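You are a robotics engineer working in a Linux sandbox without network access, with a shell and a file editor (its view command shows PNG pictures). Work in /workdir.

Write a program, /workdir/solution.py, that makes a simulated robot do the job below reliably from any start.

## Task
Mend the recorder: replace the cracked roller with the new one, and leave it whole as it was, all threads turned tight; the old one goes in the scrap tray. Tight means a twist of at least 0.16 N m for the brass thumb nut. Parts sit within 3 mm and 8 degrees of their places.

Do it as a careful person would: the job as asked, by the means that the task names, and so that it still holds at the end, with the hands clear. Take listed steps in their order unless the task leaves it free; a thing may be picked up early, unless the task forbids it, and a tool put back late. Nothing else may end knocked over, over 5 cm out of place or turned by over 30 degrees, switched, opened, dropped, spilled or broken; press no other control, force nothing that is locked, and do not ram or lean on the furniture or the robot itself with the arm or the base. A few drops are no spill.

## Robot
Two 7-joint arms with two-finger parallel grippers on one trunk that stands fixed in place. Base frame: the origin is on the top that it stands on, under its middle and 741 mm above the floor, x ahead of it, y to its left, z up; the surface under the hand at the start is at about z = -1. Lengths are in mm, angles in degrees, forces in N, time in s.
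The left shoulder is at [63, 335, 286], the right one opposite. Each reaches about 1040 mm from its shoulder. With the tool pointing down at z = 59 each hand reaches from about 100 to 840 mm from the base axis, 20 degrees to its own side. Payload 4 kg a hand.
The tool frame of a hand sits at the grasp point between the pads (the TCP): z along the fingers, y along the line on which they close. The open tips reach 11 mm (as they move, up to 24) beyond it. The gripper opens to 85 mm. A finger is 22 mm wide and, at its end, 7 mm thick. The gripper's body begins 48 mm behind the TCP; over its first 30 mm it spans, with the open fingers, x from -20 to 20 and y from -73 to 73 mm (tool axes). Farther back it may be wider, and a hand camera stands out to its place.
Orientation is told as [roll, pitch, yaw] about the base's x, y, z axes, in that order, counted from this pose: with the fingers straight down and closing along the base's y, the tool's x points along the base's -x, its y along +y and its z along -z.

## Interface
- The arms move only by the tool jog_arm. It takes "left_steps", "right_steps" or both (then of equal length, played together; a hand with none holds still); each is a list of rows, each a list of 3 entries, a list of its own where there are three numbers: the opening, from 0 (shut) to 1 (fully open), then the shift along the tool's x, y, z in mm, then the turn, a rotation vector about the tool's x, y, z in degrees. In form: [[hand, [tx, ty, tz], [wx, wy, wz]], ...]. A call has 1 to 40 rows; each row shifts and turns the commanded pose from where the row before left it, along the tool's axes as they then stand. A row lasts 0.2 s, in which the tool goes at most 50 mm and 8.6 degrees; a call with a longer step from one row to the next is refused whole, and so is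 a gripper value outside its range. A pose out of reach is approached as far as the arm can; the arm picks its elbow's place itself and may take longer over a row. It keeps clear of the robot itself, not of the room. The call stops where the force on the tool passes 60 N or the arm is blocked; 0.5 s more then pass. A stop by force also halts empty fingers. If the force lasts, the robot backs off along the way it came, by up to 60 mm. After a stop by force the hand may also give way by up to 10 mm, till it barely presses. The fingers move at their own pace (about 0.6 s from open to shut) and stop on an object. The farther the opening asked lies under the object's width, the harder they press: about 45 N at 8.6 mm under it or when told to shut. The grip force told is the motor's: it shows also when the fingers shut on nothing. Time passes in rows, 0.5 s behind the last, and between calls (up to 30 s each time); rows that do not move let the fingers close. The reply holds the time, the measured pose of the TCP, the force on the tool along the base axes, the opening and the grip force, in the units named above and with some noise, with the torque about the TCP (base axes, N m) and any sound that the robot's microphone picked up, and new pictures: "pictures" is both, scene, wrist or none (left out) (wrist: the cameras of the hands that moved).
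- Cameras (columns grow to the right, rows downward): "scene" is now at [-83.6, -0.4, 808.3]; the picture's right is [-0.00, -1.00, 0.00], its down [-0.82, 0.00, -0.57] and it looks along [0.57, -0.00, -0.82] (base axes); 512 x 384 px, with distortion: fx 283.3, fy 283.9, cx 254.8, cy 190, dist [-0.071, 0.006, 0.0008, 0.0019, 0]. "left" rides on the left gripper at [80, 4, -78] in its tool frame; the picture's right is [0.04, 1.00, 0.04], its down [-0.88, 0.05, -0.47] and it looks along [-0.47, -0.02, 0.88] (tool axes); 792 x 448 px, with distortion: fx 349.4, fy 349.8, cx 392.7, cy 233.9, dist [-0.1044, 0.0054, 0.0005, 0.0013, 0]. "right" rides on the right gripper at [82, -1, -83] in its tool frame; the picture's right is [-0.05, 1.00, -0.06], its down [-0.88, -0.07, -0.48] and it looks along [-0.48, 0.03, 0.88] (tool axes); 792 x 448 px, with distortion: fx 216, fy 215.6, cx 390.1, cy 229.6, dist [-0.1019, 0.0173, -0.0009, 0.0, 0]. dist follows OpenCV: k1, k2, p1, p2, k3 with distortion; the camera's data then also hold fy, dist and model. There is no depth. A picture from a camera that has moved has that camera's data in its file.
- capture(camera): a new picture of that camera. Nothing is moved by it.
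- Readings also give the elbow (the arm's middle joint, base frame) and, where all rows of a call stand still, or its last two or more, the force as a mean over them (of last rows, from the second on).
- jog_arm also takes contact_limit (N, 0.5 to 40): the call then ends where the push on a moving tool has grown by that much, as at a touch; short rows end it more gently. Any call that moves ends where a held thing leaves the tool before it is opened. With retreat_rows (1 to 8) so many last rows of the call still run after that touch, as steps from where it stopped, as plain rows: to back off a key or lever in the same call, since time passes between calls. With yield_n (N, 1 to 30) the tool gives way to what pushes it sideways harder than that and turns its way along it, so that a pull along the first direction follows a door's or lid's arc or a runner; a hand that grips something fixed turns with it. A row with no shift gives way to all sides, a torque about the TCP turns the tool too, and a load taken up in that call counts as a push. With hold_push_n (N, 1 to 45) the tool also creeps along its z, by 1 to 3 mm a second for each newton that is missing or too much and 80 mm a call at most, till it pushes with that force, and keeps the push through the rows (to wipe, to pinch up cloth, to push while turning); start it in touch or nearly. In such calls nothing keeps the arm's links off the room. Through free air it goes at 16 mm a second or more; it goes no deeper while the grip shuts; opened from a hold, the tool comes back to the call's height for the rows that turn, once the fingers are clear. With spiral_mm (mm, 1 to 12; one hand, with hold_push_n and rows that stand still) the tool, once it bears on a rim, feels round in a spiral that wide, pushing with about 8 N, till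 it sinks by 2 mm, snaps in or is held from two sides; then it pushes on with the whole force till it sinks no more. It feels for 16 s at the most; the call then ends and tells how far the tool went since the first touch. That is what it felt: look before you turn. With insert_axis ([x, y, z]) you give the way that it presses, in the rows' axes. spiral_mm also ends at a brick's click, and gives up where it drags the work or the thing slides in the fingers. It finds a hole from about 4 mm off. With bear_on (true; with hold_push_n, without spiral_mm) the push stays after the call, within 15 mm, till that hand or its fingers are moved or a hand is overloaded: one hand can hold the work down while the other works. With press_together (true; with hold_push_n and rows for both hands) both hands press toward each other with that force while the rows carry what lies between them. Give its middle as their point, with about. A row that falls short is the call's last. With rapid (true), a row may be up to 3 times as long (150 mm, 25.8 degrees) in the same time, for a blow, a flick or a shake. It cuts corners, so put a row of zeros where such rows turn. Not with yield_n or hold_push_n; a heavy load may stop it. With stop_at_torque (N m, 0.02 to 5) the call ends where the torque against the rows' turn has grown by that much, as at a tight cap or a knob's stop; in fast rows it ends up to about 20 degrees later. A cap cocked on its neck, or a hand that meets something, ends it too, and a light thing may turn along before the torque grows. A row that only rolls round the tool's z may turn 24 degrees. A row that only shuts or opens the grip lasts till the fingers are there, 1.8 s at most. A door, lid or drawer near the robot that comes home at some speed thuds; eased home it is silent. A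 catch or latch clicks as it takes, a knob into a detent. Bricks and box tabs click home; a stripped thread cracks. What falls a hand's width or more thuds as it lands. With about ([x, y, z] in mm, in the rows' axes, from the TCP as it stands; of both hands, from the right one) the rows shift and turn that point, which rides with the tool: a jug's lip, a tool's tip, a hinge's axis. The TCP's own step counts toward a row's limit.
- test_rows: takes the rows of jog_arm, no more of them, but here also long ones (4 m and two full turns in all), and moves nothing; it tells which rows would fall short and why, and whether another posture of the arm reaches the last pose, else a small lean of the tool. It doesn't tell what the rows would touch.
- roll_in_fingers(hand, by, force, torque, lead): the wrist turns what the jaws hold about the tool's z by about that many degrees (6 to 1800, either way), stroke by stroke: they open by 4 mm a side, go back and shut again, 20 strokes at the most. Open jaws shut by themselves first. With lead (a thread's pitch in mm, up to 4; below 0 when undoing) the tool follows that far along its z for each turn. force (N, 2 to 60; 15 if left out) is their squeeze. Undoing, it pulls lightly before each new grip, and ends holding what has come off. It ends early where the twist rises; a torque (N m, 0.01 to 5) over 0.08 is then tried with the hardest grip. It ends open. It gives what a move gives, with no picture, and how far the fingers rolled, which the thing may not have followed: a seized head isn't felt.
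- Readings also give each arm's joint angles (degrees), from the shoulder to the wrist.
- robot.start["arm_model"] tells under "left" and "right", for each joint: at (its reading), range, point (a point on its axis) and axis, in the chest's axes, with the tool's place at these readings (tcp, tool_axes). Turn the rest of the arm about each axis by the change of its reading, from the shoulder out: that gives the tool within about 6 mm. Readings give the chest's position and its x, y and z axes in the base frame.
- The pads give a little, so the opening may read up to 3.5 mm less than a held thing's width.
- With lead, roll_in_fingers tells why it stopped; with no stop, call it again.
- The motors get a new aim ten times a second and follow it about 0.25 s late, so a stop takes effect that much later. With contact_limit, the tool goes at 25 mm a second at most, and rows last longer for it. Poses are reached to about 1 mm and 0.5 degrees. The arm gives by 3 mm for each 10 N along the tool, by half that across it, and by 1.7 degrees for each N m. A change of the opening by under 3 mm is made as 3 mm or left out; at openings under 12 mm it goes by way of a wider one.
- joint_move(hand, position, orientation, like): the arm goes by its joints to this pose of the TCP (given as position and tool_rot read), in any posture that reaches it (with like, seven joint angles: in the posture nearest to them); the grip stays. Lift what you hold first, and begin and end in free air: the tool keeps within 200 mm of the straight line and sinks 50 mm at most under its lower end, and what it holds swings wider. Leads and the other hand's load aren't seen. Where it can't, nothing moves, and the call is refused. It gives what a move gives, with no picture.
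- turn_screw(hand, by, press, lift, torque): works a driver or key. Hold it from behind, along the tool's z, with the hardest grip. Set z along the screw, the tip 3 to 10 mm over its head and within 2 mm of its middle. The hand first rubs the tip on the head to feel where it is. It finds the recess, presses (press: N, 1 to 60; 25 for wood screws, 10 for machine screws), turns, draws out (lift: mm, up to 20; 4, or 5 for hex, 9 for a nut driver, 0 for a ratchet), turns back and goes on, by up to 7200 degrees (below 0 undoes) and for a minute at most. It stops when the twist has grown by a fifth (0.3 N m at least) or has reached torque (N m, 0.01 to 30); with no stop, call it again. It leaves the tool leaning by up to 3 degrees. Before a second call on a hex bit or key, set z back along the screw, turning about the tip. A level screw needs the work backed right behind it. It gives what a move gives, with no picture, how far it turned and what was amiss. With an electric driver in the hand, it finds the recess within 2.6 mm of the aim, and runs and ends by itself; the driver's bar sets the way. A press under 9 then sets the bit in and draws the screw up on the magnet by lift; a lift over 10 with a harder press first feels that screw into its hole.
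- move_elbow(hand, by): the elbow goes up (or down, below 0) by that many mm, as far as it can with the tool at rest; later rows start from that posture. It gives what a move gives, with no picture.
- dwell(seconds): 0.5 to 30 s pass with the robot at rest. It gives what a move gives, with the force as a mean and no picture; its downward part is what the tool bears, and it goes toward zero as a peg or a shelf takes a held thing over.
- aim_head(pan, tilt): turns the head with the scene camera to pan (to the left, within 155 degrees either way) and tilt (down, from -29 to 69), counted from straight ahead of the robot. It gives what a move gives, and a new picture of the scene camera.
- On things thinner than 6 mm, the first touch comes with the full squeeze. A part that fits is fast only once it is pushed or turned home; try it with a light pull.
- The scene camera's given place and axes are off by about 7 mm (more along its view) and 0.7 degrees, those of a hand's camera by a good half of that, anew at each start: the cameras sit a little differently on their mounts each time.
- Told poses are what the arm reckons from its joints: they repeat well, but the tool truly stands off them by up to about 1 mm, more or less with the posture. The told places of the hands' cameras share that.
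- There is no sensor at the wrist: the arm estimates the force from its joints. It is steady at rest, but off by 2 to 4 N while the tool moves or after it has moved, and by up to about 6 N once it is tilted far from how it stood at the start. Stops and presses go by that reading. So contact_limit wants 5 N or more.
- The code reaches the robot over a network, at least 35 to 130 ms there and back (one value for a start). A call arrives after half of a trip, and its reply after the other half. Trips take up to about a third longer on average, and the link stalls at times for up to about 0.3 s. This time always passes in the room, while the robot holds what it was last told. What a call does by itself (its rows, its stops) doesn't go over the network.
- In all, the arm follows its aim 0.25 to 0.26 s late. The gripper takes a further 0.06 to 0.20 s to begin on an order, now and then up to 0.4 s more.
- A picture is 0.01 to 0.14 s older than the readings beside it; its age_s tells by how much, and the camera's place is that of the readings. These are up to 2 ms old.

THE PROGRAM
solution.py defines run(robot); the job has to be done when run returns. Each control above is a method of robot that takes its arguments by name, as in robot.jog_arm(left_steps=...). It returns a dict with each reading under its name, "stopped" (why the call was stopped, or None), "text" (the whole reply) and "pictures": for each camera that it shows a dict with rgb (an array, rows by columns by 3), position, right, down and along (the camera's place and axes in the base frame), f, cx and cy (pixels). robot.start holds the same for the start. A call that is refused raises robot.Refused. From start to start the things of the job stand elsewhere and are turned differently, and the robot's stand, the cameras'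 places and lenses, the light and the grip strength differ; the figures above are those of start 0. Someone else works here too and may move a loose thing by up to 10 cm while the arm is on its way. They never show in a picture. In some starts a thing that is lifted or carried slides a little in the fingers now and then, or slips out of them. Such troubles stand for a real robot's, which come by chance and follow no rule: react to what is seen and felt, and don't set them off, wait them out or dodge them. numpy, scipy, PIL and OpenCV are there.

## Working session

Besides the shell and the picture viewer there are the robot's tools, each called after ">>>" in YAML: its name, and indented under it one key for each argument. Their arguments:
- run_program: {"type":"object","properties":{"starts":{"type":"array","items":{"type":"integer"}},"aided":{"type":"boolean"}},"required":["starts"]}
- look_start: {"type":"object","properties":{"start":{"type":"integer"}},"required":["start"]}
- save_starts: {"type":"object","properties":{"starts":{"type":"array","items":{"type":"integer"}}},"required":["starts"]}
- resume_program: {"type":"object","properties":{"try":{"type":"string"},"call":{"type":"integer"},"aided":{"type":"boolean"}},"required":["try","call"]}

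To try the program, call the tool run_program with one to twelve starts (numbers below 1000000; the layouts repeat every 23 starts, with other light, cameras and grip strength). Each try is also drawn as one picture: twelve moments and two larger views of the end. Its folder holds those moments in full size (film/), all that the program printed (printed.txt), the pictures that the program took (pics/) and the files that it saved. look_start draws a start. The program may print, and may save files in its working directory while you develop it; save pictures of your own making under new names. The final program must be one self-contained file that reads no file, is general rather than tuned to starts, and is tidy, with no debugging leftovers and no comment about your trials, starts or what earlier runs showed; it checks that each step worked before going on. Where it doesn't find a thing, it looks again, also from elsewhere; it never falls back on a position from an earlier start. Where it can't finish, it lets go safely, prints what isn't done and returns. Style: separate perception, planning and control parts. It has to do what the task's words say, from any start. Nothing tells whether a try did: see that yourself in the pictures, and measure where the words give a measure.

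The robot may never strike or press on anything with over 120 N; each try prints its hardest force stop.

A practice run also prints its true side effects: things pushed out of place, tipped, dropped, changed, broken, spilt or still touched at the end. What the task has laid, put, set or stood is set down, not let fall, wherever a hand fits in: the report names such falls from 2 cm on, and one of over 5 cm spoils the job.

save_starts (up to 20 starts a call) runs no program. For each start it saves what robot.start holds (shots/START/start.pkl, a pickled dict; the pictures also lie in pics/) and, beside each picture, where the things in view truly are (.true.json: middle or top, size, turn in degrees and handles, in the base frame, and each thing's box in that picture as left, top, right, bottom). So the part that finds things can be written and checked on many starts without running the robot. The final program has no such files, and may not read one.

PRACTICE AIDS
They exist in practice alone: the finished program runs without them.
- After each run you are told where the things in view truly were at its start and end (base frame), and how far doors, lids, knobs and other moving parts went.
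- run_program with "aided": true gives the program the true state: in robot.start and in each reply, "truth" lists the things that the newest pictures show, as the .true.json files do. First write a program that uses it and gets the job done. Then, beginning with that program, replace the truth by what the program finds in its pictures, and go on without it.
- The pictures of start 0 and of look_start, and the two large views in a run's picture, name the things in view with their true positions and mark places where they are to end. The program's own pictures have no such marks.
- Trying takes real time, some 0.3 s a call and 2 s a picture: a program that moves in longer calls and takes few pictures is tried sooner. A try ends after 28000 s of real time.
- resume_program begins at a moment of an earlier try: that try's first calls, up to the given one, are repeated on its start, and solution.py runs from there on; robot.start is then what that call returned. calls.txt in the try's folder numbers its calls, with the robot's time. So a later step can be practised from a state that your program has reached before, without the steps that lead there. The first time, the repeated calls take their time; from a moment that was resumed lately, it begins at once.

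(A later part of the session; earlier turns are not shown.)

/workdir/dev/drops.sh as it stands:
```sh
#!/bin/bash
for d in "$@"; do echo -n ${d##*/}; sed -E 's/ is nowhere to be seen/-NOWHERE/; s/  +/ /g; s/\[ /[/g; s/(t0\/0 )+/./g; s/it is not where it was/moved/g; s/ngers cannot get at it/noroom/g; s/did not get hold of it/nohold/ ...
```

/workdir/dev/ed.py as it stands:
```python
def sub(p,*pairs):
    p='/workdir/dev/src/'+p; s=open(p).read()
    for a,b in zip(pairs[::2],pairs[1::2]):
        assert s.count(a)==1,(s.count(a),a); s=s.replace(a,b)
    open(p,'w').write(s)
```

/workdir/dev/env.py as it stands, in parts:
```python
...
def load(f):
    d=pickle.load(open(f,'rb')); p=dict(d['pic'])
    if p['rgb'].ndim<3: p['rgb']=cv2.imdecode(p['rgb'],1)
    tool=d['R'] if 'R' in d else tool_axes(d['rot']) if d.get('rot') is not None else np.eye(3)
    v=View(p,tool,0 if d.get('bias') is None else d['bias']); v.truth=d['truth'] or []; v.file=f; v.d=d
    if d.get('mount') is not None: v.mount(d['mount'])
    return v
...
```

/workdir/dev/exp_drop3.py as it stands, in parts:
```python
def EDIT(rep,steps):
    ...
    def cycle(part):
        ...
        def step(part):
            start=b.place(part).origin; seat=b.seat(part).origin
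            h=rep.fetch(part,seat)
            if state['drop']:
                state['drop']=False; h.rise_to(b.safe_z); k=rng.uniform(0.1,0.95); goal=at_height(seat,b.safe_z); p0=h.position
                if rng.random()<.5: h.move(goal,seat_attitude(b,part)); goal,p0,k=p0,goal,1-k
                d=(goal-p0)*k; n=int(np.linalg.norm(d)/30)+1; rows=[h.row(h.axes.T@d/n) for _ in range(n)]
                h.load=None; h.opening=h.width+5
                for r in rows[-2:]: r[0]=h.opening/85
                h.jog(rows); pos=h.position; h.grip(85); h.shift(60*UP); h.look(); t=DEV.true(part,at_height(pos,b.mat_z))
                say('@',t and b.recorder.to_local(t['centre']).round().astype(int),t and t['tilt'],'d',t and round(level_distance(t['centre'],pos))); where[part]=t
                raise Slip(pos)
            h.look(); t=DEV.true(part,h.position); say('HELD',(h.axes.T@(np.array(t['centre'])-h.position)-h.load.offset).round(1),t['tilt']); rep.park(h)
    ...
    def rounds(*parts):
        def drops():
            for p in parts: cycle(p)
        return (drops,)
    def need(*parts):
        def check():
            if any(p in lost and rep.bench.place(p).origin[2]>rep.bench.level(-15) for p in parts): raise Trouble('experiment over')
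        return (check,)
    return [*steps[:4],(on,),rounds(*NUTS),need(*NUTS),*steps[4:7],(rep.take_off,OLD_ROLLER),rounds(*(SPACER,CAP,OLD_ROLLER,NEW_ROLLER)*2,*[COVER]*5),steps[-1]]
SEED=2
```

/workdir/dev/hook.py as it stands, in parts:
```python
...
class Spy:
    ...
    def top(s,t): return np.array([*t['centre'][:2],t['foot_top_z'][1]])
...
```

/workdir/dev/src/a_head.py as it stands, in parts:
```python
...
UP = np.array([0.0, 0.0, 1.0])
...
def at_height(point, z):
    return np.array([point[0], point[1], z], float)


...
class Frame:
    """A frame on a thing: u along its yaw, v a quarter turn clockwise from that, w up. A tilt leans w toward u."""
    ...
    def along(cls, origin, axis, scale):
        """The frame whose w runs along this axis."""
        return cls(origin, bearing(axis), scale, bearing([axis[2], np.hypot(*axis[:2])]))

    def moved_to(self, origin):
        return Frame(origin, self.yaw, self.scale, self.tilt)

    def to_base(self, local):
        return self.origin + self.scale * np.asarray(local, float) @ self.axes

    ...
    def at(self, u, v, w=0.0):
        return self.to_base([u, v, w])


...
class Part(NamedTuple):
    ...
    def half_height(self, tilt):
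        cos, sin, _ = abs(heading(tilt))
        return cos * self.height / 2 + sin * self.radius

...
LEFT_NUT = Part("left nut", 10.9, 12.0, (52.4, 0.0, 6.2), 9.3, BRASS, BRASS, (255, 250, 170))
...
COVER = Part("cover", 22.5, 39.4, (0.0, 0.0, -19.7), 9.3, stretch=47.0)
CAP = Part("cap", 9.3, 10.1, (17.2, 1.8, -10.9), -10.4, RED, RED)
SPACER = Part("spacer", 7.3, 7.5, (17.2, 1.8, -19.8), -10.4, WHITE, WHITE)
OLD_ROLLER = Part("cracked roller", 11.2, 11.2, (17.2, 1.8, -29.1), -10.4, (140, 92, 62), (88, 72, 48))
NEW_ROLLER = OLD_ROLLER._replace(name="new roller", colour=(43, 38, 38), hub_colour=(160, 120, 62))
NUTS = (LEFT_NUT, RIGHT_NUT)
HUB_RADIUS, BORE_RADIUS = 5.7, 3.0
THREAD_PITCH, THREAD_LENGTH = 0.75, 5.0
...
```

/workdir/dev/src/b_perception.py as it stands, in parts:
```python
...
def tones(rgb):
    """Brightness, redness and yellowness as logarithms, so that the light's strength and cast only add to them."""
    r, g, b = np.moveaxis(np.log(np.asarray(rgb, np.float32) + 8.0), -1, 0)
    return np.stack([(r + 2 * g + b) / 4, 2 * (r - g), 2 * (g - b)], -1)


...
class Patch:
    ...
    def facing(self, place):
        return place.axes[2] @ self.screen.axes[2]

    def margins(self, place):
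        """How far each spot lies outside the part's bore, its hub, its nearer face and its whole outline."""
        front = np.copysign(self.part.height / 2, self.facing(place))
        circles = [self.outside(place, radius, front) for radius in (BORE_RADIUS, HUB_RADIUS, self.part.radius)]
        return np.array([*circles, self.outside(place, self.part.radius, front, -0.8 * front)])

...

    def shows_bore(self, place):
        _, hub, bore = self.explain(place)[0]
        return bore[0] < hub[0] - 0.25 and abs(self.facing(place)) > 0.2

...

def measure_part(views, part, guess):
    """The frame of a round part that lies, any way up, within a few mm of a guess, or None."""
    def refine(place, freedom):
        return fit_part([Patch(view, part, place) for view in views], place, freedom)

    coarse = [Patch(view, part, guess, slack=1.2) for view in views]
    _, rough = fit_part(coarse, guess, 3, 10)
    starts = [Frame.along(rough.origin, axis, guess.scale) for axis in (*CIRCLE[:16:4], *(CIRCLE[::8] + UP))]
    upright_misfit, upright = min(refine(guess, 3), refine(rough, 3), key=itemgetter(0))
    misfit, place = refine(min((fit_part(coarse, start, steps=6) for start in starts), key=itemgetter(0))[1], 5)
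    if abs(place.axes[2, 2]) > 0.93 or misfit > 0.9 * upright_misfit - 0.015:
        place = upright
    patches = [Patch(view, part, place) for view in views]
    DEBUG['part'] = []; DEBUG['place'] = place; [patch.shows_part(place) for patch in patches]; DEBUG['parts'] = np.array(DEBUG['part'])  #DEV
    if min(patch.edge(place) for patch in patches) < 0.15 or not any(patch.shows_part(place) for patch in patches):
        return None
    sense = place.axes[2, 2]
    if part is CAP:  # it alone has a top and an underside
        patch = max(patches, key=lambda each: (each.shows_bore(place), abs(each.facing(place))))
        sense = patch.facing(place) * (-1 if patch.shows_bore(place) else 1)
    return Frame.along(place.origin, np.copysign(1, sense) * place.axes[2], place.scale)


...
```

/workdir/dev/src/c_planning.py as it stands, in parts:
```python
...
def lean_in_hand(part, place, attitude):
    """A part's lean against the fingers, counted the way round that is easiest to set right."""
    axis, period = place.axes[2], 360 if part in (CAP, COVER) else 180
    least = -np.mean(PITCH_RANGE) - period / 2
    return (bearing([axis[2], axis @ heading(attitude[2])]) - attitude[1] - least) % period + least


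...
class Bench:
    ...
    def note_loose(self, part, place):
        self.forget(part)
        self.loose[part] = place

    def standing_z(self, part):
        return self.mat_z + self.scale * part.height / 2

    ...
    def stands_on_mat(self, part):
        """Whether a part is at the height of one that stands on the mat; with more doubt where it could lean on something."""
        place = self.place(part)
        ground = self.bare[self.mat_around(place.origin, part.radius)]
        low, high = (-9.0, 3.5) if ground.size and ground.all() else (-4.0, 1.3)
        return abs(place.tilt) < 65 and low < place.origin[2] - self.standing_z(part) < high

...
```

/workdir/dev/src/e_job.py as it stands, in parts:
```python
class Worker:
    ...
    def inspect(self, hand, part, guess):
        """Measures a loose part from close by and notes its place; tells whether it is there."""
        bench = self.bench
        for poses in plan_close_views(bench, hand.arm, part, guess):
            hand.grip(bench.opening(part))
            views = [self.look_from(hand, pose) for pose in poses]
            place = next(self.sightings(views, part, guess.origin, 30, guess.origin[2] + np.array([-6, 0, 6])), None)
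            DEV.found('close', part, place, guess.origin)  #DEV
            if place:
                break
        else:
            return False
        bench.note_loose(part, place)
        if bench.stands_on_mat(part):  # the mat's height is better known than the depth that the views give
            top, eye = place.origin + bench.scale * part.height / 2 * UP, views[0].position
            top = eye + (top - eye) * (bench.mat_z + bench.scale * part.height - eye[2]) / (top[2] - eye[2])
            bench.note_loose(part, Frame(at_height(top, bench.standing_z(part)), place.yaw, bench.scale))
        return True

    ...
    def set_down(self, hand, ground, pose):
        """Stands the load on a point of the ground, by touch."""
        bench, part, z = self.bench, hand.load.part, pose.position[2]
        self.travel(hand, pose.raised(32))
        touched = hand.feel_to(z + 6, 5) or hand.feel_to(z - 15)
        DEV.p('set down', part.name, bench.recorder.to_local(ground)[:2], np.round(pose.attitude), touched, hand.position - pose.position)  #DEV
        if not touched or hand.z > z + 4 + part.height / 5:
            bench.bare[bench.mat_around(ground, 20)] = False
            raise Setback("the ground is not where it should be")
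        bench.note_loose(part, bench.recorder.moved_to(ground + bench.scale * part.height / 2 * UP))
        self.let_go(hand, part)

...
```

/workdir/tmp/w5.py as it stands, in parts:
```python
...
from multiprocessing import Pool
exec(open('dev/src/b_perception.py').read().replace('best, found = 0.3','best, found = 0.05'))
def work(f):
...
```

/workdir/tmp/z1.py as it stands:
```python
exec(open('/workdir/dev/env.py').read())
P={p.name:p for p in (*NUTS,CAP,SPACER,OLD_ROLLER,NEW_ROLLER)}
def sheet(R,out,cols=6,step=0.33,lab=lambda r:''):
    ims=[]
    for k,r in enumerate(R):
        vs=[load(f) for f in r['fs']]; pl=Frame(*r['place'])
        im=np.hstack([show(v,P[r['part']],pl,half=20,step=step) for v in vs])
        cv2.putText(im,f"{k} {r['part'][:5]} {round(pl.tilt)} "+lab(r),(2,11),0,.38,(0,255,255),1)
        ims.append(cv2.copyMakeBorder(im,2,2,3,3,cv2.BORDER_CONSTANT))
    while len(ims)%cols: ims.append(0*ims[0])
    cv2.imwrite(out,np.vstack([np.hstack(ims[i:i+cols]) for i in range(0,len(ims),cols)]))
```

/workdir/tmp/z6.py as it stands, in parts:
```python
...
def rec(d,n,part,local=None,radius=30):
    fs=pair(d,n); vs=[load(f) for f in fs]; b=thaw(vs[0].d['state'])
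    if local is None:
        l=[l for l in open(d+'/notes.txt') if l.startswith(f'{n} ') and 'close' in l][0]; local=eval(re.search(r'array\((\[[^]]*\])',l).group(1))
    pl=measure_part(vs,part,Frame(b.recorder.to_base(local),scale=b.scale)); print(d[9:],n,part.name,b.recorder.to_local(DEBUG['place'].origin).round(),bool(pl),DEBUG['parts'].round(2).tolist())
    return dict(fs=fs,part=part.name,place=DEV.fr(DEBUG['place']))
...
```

```bash
cd /workdir && python - <<'E'
exec(open('dev/ed.py').read())
sub('a_head.py','''    def to_base(self, local):''','''    def toward(self, direction):
        """This frame, overturned if need be, so that its w has the sense of a direction."""
        return Frame.along(self.origin, np.copysign(1, self.axes[2] @ direction) * self.axes[2], self.scale)

    def to_base(self, local):''',
'HUB_RADIUS, BORE_RADIUS = 5.7, 3.0','HUB_RADIUS, BORE_RADIUS, COLLAR_HEIGHT = 5.7, 3.0, 3.0')
sub('b_perception.py','''    def shows_bore(self, place):''','''    def unevenness(self, place):
        """How much the brightness varies around the hub's rim, beyond an even slope."""
        near = abs(self.margins(place)[1, :, 0] - 0.5) < 1.5
        terms, light = np.c_[self.spots[near], np.ones(near.sum())], self.tones[near, 0]
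        return np.std(terms @ np.linalg.lstsq(terms, light, rcond=None)[0] - light)

    def shows_bore(self, place):''',
'''def measure_part(views, part, guess):''','''def orient_part(patches, part, place):
    """A round part's frame with w toward its top. The cap is open below, and a nut has a collar there."""
    place = place.toward(UP)
    if part is CAP:
        patch = max(patches, key=lambda each: (each.shows_bore(place), abs(each.facing(place))))
        return place.toward(patch.screen.axes[2] * (-1 if patch.shows_bore(place) else 1))
    if part in NUTS and place.tilt < 20 and np.mean([patch.unevenness(place) for patch in patches]) > 0.07:
        return place.moved_to(place.at(0, 0, COLLAR_HEIGHT)).toward(-UP)
    return place


def measure_part(views, part, guess):''',
'''    sense = place.axes[2, 2]
    if part is CAP:  # it alone has a top and an underside
        patch = max(patches, key=lambda each: (each.shows_bore(place), abs(each.facing(place))))
        sense = patch.facing(place) * (-1 if patch.shows_bore(place) else 1)
    return Frame.along(place.origin, np.copysign(1, sense) * place.axes[2], place.scale)
''','''    return orient_part(patches, part, place)
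''')
sub('c_planning.py','360 if part in (CAP, COVER) else 180','360 if part in (*NUTS, CAP, COVER) else 180',
'return abs(place.tilt) < 65 and low <','return abs(place.axes[2, 2]) > 0.42 and low <')
sub('e_job.py','''        bench.note_loose(part, place)
        if bench.stands_on_mat''','''        if part in NUTS and abs(place.tilt - 90) < 30:  # from the side, its two ends look alike
            place = place.toward(guess.axes[2])
        bench.note_loose(part, place)
        if bench.stands_on_mat''',
'''            bench.note_loose(part, Frame(at_height(top, bench.standing_z(part)), place.yaw, bench.scale))''',
'''            tilt = 180 * (place.tilt > 90)
            bench.note_loose(part, Frame(at_height(top, bench.standing_z(part)), place.yaw, bench.scale, tilt))''',
'''        bench.note_loose(part, bench.recorder.moved_to(ground + bench.scale * part.height / 2 * UP))
''','''        _, pitch, yaw = pose.attitude
        tilt = 90 * round((hand.load.lean + pitch) / 90)
        bench.note_loose(part, Frame(ground + bench.scale * part.half_height(tilt) * UP, yaw, bench.scale, tilt))
''')
s=open('dev/exp_drop3.py').read()
s=s.replace("    return [*steps[:4],(on,),rounds(*NUTS),need(*NUTS),*steps[4:7],(rep.take_off,OLD_ROLLER),rounds(*(SPACER,CAP,OLD_ROLLER,NEW_ROLLER)*2,*[COVER]*5),steps[-1]]",
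"    return [*steps[:4],(on,),rounds(*NUTS*5),steps[-1]]").replace("k=rng.uniform(0.1,0.95)","k=rng.uniform(0.05,0.5)").replace('SEED=2','SEED=3')
open('dev/exp_drop4.py','w').write(s)
E
python dev/build.py dev/exp_drop4.py
```

```text
1759 lines
```

>>> run_program:
  starts: [124,125,126,127,128,129]
  aided: true

```text
start 124: the program ran to its end; ended at 1028 s after 505 calls; force stops 0; side effects: none; picture: runs/045_start124/film.png
truly, at the start (base frame, mm): new roller middle [527.0, -193.0, 15.0], turned 164.0 degrees; head cover middle [570.0, 32.0, 98.0], turned 90.0 degrees; brass thumb nut middle [570.0, -20.0, 123.0], turned 90.0 degrees; brass thumb nut middle [570.0, 84.0, 123.0], turned 90.0 degrees; reel scrap top [659.0, -183.0, 13.0], turned -110.0 degrees; recorder leaflet middle [211.0, 57.0, 128.0], turned 83.0 degrees; reel tape recorder middle [513.0, 32.0, 68.0], turned 90.0 degrees
truly, at the end (base frame, mm): 
The new roller is in, the recorder is whole again and the cracked roller is in the scrap tray.

start 125: the program ran to its end; ended at 1114 s after 517 calls; force stops 0; side effects: reel nut on the floor; picture: runs/045_start125/film.png
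truly, at the start (base frame, mm): new roller middle [568.0, -303.0, 11.0], turned 84.0 degrees; head cover middle [572.0, -14.0, 97.0], turned 85.0 degrees; brass thumb nut middle [567.0, -68.0, 124.0], turned 85.0 degrees; brass thumb nut middle [577.0, 39.0, 124.0], turned 85.0 degrees; reel scrap top [434.0, -224.0, 9.0], turned -163.0 degrees; reel tape recorder middle [513.0, -9.0, 66.0], turned 85.0 degrees; recorder project board middle [516.0, -15.0, 7.0], turned 88.0 degrees; scrap tray middle [434.0, -224.0, 16.0], turned -163.0 degrees; recorder leaflet middle [206.0, 56.0, 120.0], turned 81.0 degrees; tour t-shirt middle [281.0, -494.0, 29.0], its own corners (two of the hem, then the upper outer ends) [[258.0, -433.0, -4.0], [304.0, -485.0, -4.0], [266.0, -599.0, -4.0], [241.0, -517.0, -5.0]], the middle of its top edge [258.0, -509.0, 71.0], 17% lying open
truly, at the end (base frame, mm): new roller middle [568.0, -303.0, 11.0], turned 84.0 degrees; head cover middle [572.0, -15.0, 97.0], turned 85.0 degrees; brass thumb nut middle [500.0, 225.0, 12.0], turned -31.0 degrees; reel scrap top [434.0, -224.0, 9.0], turned -163.0 degrees; red patch plug middle [423.0, 427.0, 1.0], turned -176.0 degrees; red patch plug middle [459.0, 426.0, 1.0], turned -16.0 degrees; tour t-shirt middle [281.0, -494.0, 29.0], its own corners (two of the hem, then the upper outer ends) [[258.0, -433.0, -4.0], [304.0, -485.0, -4.0], [266.0, -599.0, -4.0], [241.0, -517.0, -5.0]], the middle of its top edge [258.0, -509.0, 71.0], 17% lying open; orange patch plug middle [359.0, 407.0, 1.0], turned -24.0 degrees; orange patch plug middle [346.0, 429.0, 1.0], turned -142.0 degrees; red patch lead middle [446.0, 537.0, -3.0]; orange patch lead middle [378.0, 524.0, -3.0]; scrap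 tray middle [434.0, -224.0, 16.0], turned -163.0 degrees
The new roller is in, the recorder is whole again and the cracked roller is in the scrap tray.

start 126: the program ran to its end; ended at 1797 s after 1118 calls; force stops 0; side effects: none; picture: runs/045_start126/film.png
truly, at the start (base frame, mm): new roller middle [562.0, -203.0, 14.0], turned -9.0 degrees; head cover middle [566.0, -30.0, 101.0], turned 86.0 degrees; brass thumb nut middle [562.0, -84.0, 128.0], turned 86.0 degrees; brass thumb nut middle [569.0, 25.0, 128.0], turned 86.0 degrees; reel scrap top [435.0, -296.0, 12.0], turned -164.0 degrees; reel tape recorder middle [505.0, -26.0, 70.0], turned 86.0 degrees; recorder project board middle [514.0, -21.0, 9.0], turned 86.0 degrees; recorder leaflet middle [198.0, 8.0, 122.0], turned 97.0 degrees; scrap tray middle [435.0, -296.0, 18.0], turned -164.0 degrees
truly, at the end (base frame, mm): new roller middle [562.0, -204.0, 14.0], turned -9.0 degrees; head cover middle [566.0, -30.0, 101.0], turned 86.0 degrees; brass thumb nut middle [525.0, 181.0, 14.0], turned -141.0 degrees; brass thumb nut middle [477.0, 145.0, 19.0], turned 111.0 degrees; reel scrap top [435.0, -296.0, 12.0], turned -164.0 degrees; red patch plug middle [435.0, 424.0, 3.0], turned -176.0 degrees; orange patch plug middle [396.0, 427.0, 3.0], turned -12.0 degrees; red patch plug middle [471.0, 422.0, 3.0], turned -32.0 degrees; orange patch plug middle [361.0, 429.0, 3.0], turned -173.0 degrees; tour t-shirt middle [264.0, -492.0, 31.0], its own corners (two of the hem, then the upper outer ends) [[244.0, -430.0, -2.0], [287.0, -484.0, -2.0], [246.0, -596.0, -2.0], [224.0, -513.0, -3.0]], the middle of its top edge [241.0, -506.0, 73.0], 17% lying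 open; red patch lead middle [461.0, 534.0, -1.0]; orange patch lead middle [385.0, 539.0, -1.0]; scrap tray middle [435.0, -296.0, 18.0], turned -164.0 degrees
The new roller is in, the recorder is whole again and the cracked roller is in the scrap tray.

start 127: the program ran to its end; ended at 1667 s after 983 calls; force stops 0; side effects: none; picture: runs/045_start127/film.png
truly, at the start (base frame, mm): new roller middle [527.0, -248.0, 10.0], turned -169.0 degrees; head cover middle [572.0, -1.0, 98.0], turned 83.0 degrees; brass thumb nut middle [565.0, -56.0, 126.0], turned 83.0 degrees; brass thumb nut middle [578.0, 54.0, 126.0], turned 83.0 degrees; reel scrap top [439.0, -213.0, 8.0], turned -105.0 degrees; scrap tray middle [439.0, -213.0, 15.0], turned -105.0 degrees; reel tape recorder middle [511.0, 6.0, 66.0], turned 83.0 degrees; recorder leaflet middle [241.0, 23.0, 120.0], turned 94.0 degrees; tour t-shirt middle [316.0, -463.0, 27.0], its own corners (two of the hem, then the upper outer ends) [[293.0, -403.0, -7.0], [339.0, -454.0, -7.0], [303.0, -568.0, -7.0], [276.0, -487.0, -7.0]], the middle of its top edge [294.0, -478.0, 69.0], 17% lying open; recorder project board middle [544.0, 19.0, 5.0], turned 89.0 degrees
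truly, at the end (base frame, mm): new roller middle [527.0, -248.0, 10.0], turned -169.0 degrees; head cover middle [572.0, -1.0, 98.0], turned 83.0 degrees; brass thumb nut middle [488.0, 206.0, 10.0], turned 131.0 degrees; brass thumb nut middle [537.0, 217.0, 10.0], turned -91.0 degrees; reel scrap top [439.0, -213.0, 8.0], turned -105.0 degrees; tour t-shirt middle [316.0, -463.0, 27.0], its own corners (two of the hem, then the upper outer ends) [[293.0, -403.0, -7.0], [339.0, -454.0, -7.0], [303.0, -568.0, -7.0], [276.0, -487.0, -7.0]], the middle of its top edge [294.0, -478.0, 69.0], 17% lying open; red patch plug middle [445.0, 460.0, -1.0], turned -173.0 degrees; orange patch plug middle [406.0, 461.0, -1.0], turned -9.0 degrees; red patch plug middle [481.0, 459.0, -1.0], turned -32.0 degrees; orange patch plug middle [370.0, 462.0, -1.0], turned -169.0 degrees; red patch lead middle [465.0, 570.0, -5.0]; orange patch lead middle [390.0, 572.0, -5.0]; scrap tray middle [439.0, -213.0, 15.0], turned -105.0 degrees
The new roller is in, the recorder is whole again and the cracked roller is in the scrap tray.

start 128: the program ran to its end; ended at 2215 s after 1261 calls; force stops 0; side effects: none; picture: runs/045_start128/film.png
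truly, at the start (base frame, mm): new roller middle [627.0, -152.0, 14.0], turned -44.0 degrees; head cover middle [552.0, 78.0, 97.0], turned 94.0 degrees; brass thumb nut middle [556.0, 26.0, 123.0], turned 94.0 degrees; brass thumb nut middle [548.0, 129.0, 123.0], turned 94.0 degrees; reel scrap top [606.0, -256.0, 12.0], turned 158.0 degrees; reel tape recorder middle [495.0, 73.0, 67.0], turned 94.0 degrees; recorder leaflet middle [200.0, -19.0, 121.0], turned 89.0 degrees; recorder project board middle [517.0, 59.0, 9.0], turned 95.0 degrees
truly, at the end (base frame, mm): new roller middle [627.0, -153.0, 14.0], turned -44.0 degrees; head cover middle [551.0, 78.0, 97.0], turned 94.0 degrees; brass thumb nut middle [529.0, 157.0, 89.0], turned -168.0 degrees; brass thumb nut middle [484.0, 269.0, 15.0], turned 94.0 degrees; reel scrap top [606.0, -256.0, 12.0], turned 158.0 degrees; tour t-shirt middle [345.0, -446.0, 32.0], its own corners (two of the hem, then the upper outer ends) [[315.0, -388.0, -1.0], [367.0, -434.0, -1.0], [344.0, -552.0, -1.0], [308.0, -474.0, -2.0]], the middle of its top edge [325.0, -463.0, 74.0], 17% lying open; red patch plug middle [404.0, 481.0, 4.0], turned -142.0 degrees; red patch plug middle [411.0, 522.0, 4.0], turned -121.0 degrees; orange patch plug middle [327.0, 484.0, 4.0], turned 5.0 degrees; orange patch plug middle [293.0, 481.0, 4.0], turned -161.0 degrees; red patch lead middle [310.0, 547.0, 5.0]; orange patch lead middle [300.0, 591.0, 0.0]; scrap tray middle [606.0, -256.0, 19.0], turned 158.0 degrees
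The new roller is in, the recorder is whole again and the cracked roller is in the scrap tray.

start 129: the program ran to its end; ended at 1417 s after 856 calls; force stops 0; side effects: none; picture: runs/045_start129/film.png
truly, at the start (base frame, mm): new roller middle [527.0, -122.0, 19.0], turned -22.0 degrees; head cover middle [544.0, 76.0, 101.0], turned 109.0 degrees; brass thumb nut middle [561.0, 26.0, 127.0], turned 109.0 degrees; brass thumb nut middle [527.0, 126.0, 127.0], turned 109.0 degrees; reel scrap top [530.0, -237.0, 14.0], turned -32.0 degrees; recorder leaflet middle [198.0, 64.0, 122.0], turned 92.0 degrees; reel tape recorder middle [489.0, 57.0, 70.0], turned 109.0 degrees; recorder project board middle [494.0, 72.0, 11.0], turned 97.0 degrees; scrap tray middle [530.0, -237.0, 20.0], turned -32.0 degrees
truly, at the end (base frame, mm): new roller middle [527.0, -122.0, 19.0], turned -22.0 degrees; head cover middle [544.0, 76.0, 101.0], turned 109.0 degrees; brass thumb nut middle [445.0, 533.0, 10.0], turned -102.0 degrees; brass thumb nut middle [487.0, 149.0, 87.0], turned 157.0 degrees; reel scrap top [530.0, -237.0, 14.0], turned -32.0 degrees; tour t-shirt middle [335.0, -437.0, 34.0], its own corners (two of the hem, then the upper outer ends) [[303.0, -380.0, 0.0], [356.0, -425.0, 0.0], [337.0, -543.0, 0.0], [299.0, -466.0, 0.0]], the middle of its top edge [315.0, -455.0, 76.0], 17% lying open; red patch plug middle [369.0, 501.0, 6.0], turned -28.0 degrees; red patch plug middle [334.0, 496.0, 6.0], turned -164.0 degrees; orange patch plug middle [295.0, 492.0, 6.0], turned -3.0 degrees; orange patch plug middle [259.0, 487.0, 6.0], turned -157.0 degrees; red patch lead middle [338.0, 607.0, 2.0]; scrap tray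 middle [530.0, -237.0, 20.0], turned -32.0 degrees; orange patch lead middle [263.0, 598.0, 2.0]
The new roller is in, the recorder is whole again and the cracked roller is in the scrap tray.
```

```bash
cd /workdir && dev/drops.sh runs/045_*
```

```text
045_start124
 218 left nut .@ None None d None FALSEPOS 258 FALSEPOS 278 FALSEPOS 296 FALSEPOS 308 LOST 356 ut-NOWHERE 
 358 right nut FALSEPOS 367 SB367: moved FALSEPOS 382 FALSEPOS 401 FALSEPOS 408 FALSEPOS 413 FALSEPOS 424 FALSEPOS 429 FALSEPOS 441 FALSEPOS 446 FALSEPOS 451 FALSEPOS 456 FALSEPOS 468 FALSEPOS 480 LOST 503 ut-NOWHERE 

045_start125
 266 left nut .@ [227 -93 -103] 0 d 70 LOST 377 ut-NOWHERE 
 379 right nut SB406: moved LOST 515 ut-NOWHERE 

045_start126
 218 left nut .@ [108 -24 -33] 0 d 44 .HELD [1. 0.7 -1.2] 0 .HELD [0.1 -0.1 -1.4] 0 
 336 right nut .@ [200 -53 -103] 0 d 35 t97/90 t96/90 .HELD [-0. 0.6 -0.5] 0 
 422 left nut .@ [189 -48 -103] 0 d 11 .HELD [-0.2 0.1 -1.3] 0 
 485 right nut .@ [177 -68 -103] 180 d 84 t180/180 t180/180 t95/90 .HELD [0.4 0. -0.6] 0 
 597 left nut .@ [168 -43 -103] 0 d 9 .HELD [-0.9 -0.1 -1.5] 0 
 659 right nut .@ [125 -65 -28] 90 d 29 t97/90 t95/90 .HELD [-0.1 0.4 -1.1] 0 
 751 left nut .@ [162 -97 -98] 90 d 70 t86/90 t87/90 SB794: noroom t93/90 t96/90  ... LOST 944 finoroom 
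 946 right nut .t81/90 t81/90 .HELD [0.1 0.8 -1.2] 0 
 1030 right nut .@ [162 -97 -98] 90 d 55 .HELD [0.4 0.5 -0.8] 0 

045_start127
 215 left nut .@ [174 -46 -104] 0 d 18 .HELD [-1.5 -0.3 -0.2] 0 
 275 right nut .@ [201 -56 -104] 0 d 65 t95/90 t97/90 .HELD [-2.1 0.6 0.3] 0 
 360 left nut .@ [163 -39 -104] 0 d 16 .HELD [-1.2 -0.9 -0.3] 0 
 424 right nut .@ [102 -86 -17] 90 d 40 t96/90 t96/90 .HELD [-0.6 1.1 0.5] 0 
 506 left nut .@ [186 -103 -104] 0 d 83 .HELD [0. 1.2 0.8] 0 
 587 right nut .@ [184 -78 -104] 0 d 84 .HELD [-0.7 -0.2 0.1] 0 
 653 left nut .@ [184 -101 -104] 0 d 93 t180/180 t180/180 t95/90 .HELD [-0.8 0.6 0.4] 0 
 764 right nut .@ [186 -72 -104] 0 d 37 .HELD [-0.5 -0.5 0.4] 0 
 857 left nut .@ [191 -46 -104] 0 d 8 .HELD [0.2 0.4 0.4] 0 
 919 right nut .@ [168 -98 -104] 0 d 3 .HELD [-1.6 -0.3 0.3] 0 

045_start128
 214 left nut .@ [155 -45 -103] 0 d 28 t180/0 t180/0 SB270: nohold t180/0 t180/0  ... LD [0.2 -0.2 -0. ] 0 
 488 right nut .@ [129 -36 -34] 0 d 17 .HELD [0. -0. -0.4] 0 
 569 left nut .@ [98 -34 -34] 180 d 34 t180/180 t180/180 .HELD [-0.9 0.3 0.5] 0 
 686 right nut .@ [199 -55 -103] 0 d 83 t109/117 t107/117 SB745: noroom t72/117 t71/117  ... SB990: nohold LOST 990 s nohold 
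 992 left nut SB1017: moved t90/90 t88/90 SB1038: noroom t88/90 t86/90  ... LOST 1259 finoroom 

045_start129
 254 left nut .@ [95 -15 -33] 0 d 38 .HELD [-0.2 -0.2 0.3] 0 
 341 right nut .@ [180 -129 -104] 0 d 53 .HELD [-0. -0.2 -0.2] 0 
 402 left nut SB428: moved LOST 493 ut-NOWHERE 
 495 right nut .@ [173 -73 -104] 0 d 20 .HELD [-0.2 0.1 0.2] 0 
 557 right nut .@ [172 -47 -104] 0 d 33 .HELD [-0.4 -0.7 0.4] 0 
 613 right nut .@ [159 -43 -104] 0 d 28 .HELD [-0.3 -0. 0.3] 0 
 694 right nut .@ [87 -30 -33] 0 d 43 .SB738: noroom . ... LOST 854 finoroom 
```

```bash
cd /workdir && for d in runs/03[3-9]_* runs/04[0234]_*; do [ -f $d/notes.txt ] && grep -A2 'SETBACK Slip' $d/notes.txt | grep -v 'persist>step$' | grep -A1 'SETBACK Slip' | grep -v '^--' | sed -E "s/SETBACK Slip\('it slipped out of the fingers'\) persist>//; s/>jog>note//" | cut -c1-100 | tr '\n' ' ' | sed "s|^|${d#runs/} |; s/$/\n/"; done; cat > tmp/z8.py <<'E'
exec(open('/workdir/tmp/z6.py').read())
R=[]
d='runs/045_start128'
for l in open(d+'/notes.txt'):
    if ' close left nut (' in l and 240<int(l.split()[0])<480: print(l[:110].rstrip()); R.append(int(l.split()[0]))
R=[rec(d,n,LEFT_NUT) for n in R[:1]+R[4:5]+R[-3:-2]]
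sheet(R,'tmp/s.png',cols=3,step=0.2)
E
python tmp/z8.py;  awk '$1>=240 && $1<=488' runs/045_start128/notes.txt | grep -E 'pick|SETB|set down' | cut -c1-120
```

```text
035_start16 419 787 fit>put_on>travel>move 431 809 search new roller None ('true', array([-31., -27., -27.]), 36) 1 
035_start2 445 762 fit>put_on>travel>move 456 779 search spacer None ('true', array([ 70., -15., -36.]), 180) 1 
035_start7 208 388 unscrew>park>set_down>travel>move 219 404 search right nut None ('true', array([ 203.,  -53., -103.]), 0) 1 363 620 scrap>set_down>travel>move 368 630 follow (array([0.46, 0.23, 0.  ]), 0.0) 
037_start16 213 432 unscrew>park>set_down>travel>rise_to>shift 218 447 follow (array([ 0.35, -0.5 ,  0.  ]), -0.06) 
038_start47 230 436 step>fetch>pick_up>lift>feel_to>shift 240 450 search left nut None ('true', array([ 201.,  -56., -104.]), 0) 1 408 698 free_hands>lift>feel_to>shift 412 707 follow (array([-0.45,  0.66,  0.  ]), -0.0) 730 1183 step>fetch>park>set_down>travel>move 739 1196 search cap None ('true', array([ 151.,  -92., -105.]), 0) 1 1585 2408 step>fetch>pick_up>lift>feel_to>shift 1594 2419 search cracked roller None ('true', array([ 74.,  -7., -31.]), 21) 1 
038_start56 533 897 step>rise_to>shift 534 898   ! drops>cycle>free_hands>withdraw>rise_to stopped in row 1 (left hand): the held thing lef 1224 1904 step>fetch>park>set_down>travel>move 1235 1921 search new roller None ('true', array([-268.,  -29., -100.]), 17) 1 1320 2038 step>fetch>park>set_down>feel_to>shift 1330 2053 search spacer None ('true', array([ 255.,  -98., -105.]), 0) 1 1719 2636 step>rise_to>shift 1728 2650 search left nut None ('true', array([ 200.,  -52., -103.]), 0) 1 
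038_start61 207 410 unscrew>park>set_down>feel_to>shift 216 424 search right nut None ('true', array([ 245.,  -65., -104.]), 0) 1 382 664 take_off>park>set_down>travel>move 391 678 search cover None ('true', array([262., 165., -98.]), 167) 
040_start16 213 432 unscrew>park>set_down>travel>move 224 450 search right nut None ('true', array([ 201.,  -56., -104.]), 0) 1 
042_start101 132 244 unscrew>park>set_down>travel>move 141 259 search left nut None ('true', array([ 119.,  147., -114.]), 180) 1 602 1114 free_hands>lift>feel_to>shift 611 1127 search left nut None ('true', array([ 246.,  -54., -103.]), 180) 1 
042_start109 290 539 take_off>park>set_down>feel_to>shift 301 553 search cover None ('true', array([236.,  40., -90.]), 0) 
044_start114 528 905 fit>put_on>travel>move 538 920 search cover None ('true', array([215.,  -1., -90.]), 0) 
044_start117 394 690 fit>put_on>fetch>pick_up>lift>feel_to>shift 406 708 search new roller None ('true', array([-218.,  -51.,  -98.]), 0) 1 
044_start119 422 789 press_on>put_on>travel>move 433 811 search cap None ('true', array([-43., -28., -35.]), 0) 1 
044_start120 711 1191 screw_on>start_thread>put_on>travel>rise_to>shift 721 1207 search right nut None ('true', array([ 164.,  -92., -104.]), 180) 1 
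253 456 close left nut (array([155., -44., -98.]), 180) ('true', array([ 0.61, -0.06,  4.91]), 0) 1
258 461 close left nut (array([155., -44., -99.]), 180) ('true', array([ 0.45, -0.21,  4.67]), 0) 1
284 501 close left nut (array([ 153.,  -45., -100.]), 180) ('true', array([0.11, 0.12, 3.55]), 0) 1
289 506 close left nut (array([153., -44., -98.]), 180) ('true', array([0.57, 0.24, 5.  ]), 0) 1
312 544 close left nut (array([153., -44., -99.]), 180) ('true', array([ 0.4 , -0.3 ,  3.88]), 0) 1
317 549 close left nut (array([153., -44., -99.]), 180) ('true', array([0.33, 0.24, 4.48]), 0) 1
341 588 close left nut (array([ 152.,  -44., -100.]), 180) ('true', array([-0.1 ,  0.48,  3.84]), 0) 1
346 594 close left nut (array([153., -44., -98.]), 180) ('true', array([-0.05,  0.92,  5.37]), 0) 1
371 632 close left nut (array([ 152.,  -44., -100.]), 180) ('true', array([-0.07,  0.46,  3.15]), 0) 1
376 638 close left nut (array([152., -44., -99.]), 180) ('true', array([-0.15,  0.6 ,  4.26]), 0) 1
402 676 close left nut (array([196., -55., -98.]), 81) ('true', array([0.27, 0.55, 1.4 ]), 90) 2
424 708 close left nut (array([ 196.,  -52., -104.]), 180) ('true', array([-0.4 , -0.08, -0.43]), 180) 1
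448 747 close left nut (array([ 204.,  -59., -105.]), 84) ('true', array([-0.02,  2.08, -5.21]), 90) 1
472 780 close left nut (array([ 203.,  -50., -104.]), 0) ('true', array([ 0.06, -0.37, -0.82]), 0) 1
start128 253 left nut [ 155.  -44. -101.] True [[1.5, 0.05, 1.0, -0.93, 1.0], [1.4, 0.06, 1.0, -0.92, 0.88]]
start128 312 left nut [ 153.  -44. -102.] True [[1.44, 0.07, 1.0, -1.17, 1.0], [1.38, 0.08, 1.0, -0.87, 0.88]]
start128 424 left nut [ 196.  -52. -107.] True [[0.82, 0.27, 1.0, -1.53, 1.0], [1.23, 0.14, 1.0, -1.04, 0.89]]
268 474 pick failed False 18.5 [ 0.07 -1.26  0.73]
270 476 SETBACK Setback('the fingers did not get hold of it') persist>step>fetch>pick_up>take_hold
296 517   ! drops>cycle>step>fetch>pick_up>take_hold>seize>grip stopped in row 2 (left hand): the held thing left the to
296 517 pick failed False 18.1 [ 0.15 -0.3   0.61]
298 519 SETBACK Setback('the fingers did not get hold of it') persist>step>fetch>pick_up>take_hold
324 560   ! drops>cycle>step>fetch>pick_up>take_hold>seize>grip stopped in row 2 (left hand): the held thing left the to
324 560 pick failed False 17.8 [0.29 0.89 0.52]
326 562 SETBACK Setback('the fingers did not get hold of it') persist>step>fetch>pick_up>take_hold
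355 605 pick failed False 17.8 [ 0.27 -0.08  0.23]
357 608 SETBACK Setback('the fingers did not get hold of it') persist>step>fetch>pick_up>take_hold
386 650 picked left nut l w 19.6 [ 0.07  0.   25.35] -155 (array([1.23, 0.21, 4.12]), 0)
393 667 set down left nut [198.77 -54.91] [ 0. 55. 66.] True [ 1.23 -0.14  0.11]
410 686 picked left nut l w 22.6 [ 0.37  0.   20.3 ] -99 (array([0.62, 0.22, 1.4 ]), 90)
417 699 set down left nut [198.77 -54.91] [ 0. 55. 66.] True [-0.76 -0.81 -0.42]
432 721 picked left nut l w 21.5 [ 0.33  0.   25.43] -155 (array([-0.53, -0.22, -0.1 ]), 179)
439 737 set down left nut [198.77 -58.96] [ 0. 55. 66.] True [ 0.79 -0.01  0.18]
458 758 picked left nut l w 23.7 [ 0.22 -0.   20.51] -96 (array([ 2.21,  0.25, -5.2 ]), 90)
465 771 set down left nut [198.77 -54.91] [ 0. 55. 66.] True [-0.1   0.21 -0.38]
478 787 picked left nut l w 21.1 [-0.19 -0.   20.21] 0 (array([ 0.38,  0.24, -0.31]), 0)
486 802 set down left nut [198.77 -54.91] [  0.   0. 261.] True [ 0.24 -0.01 -0.02]
```

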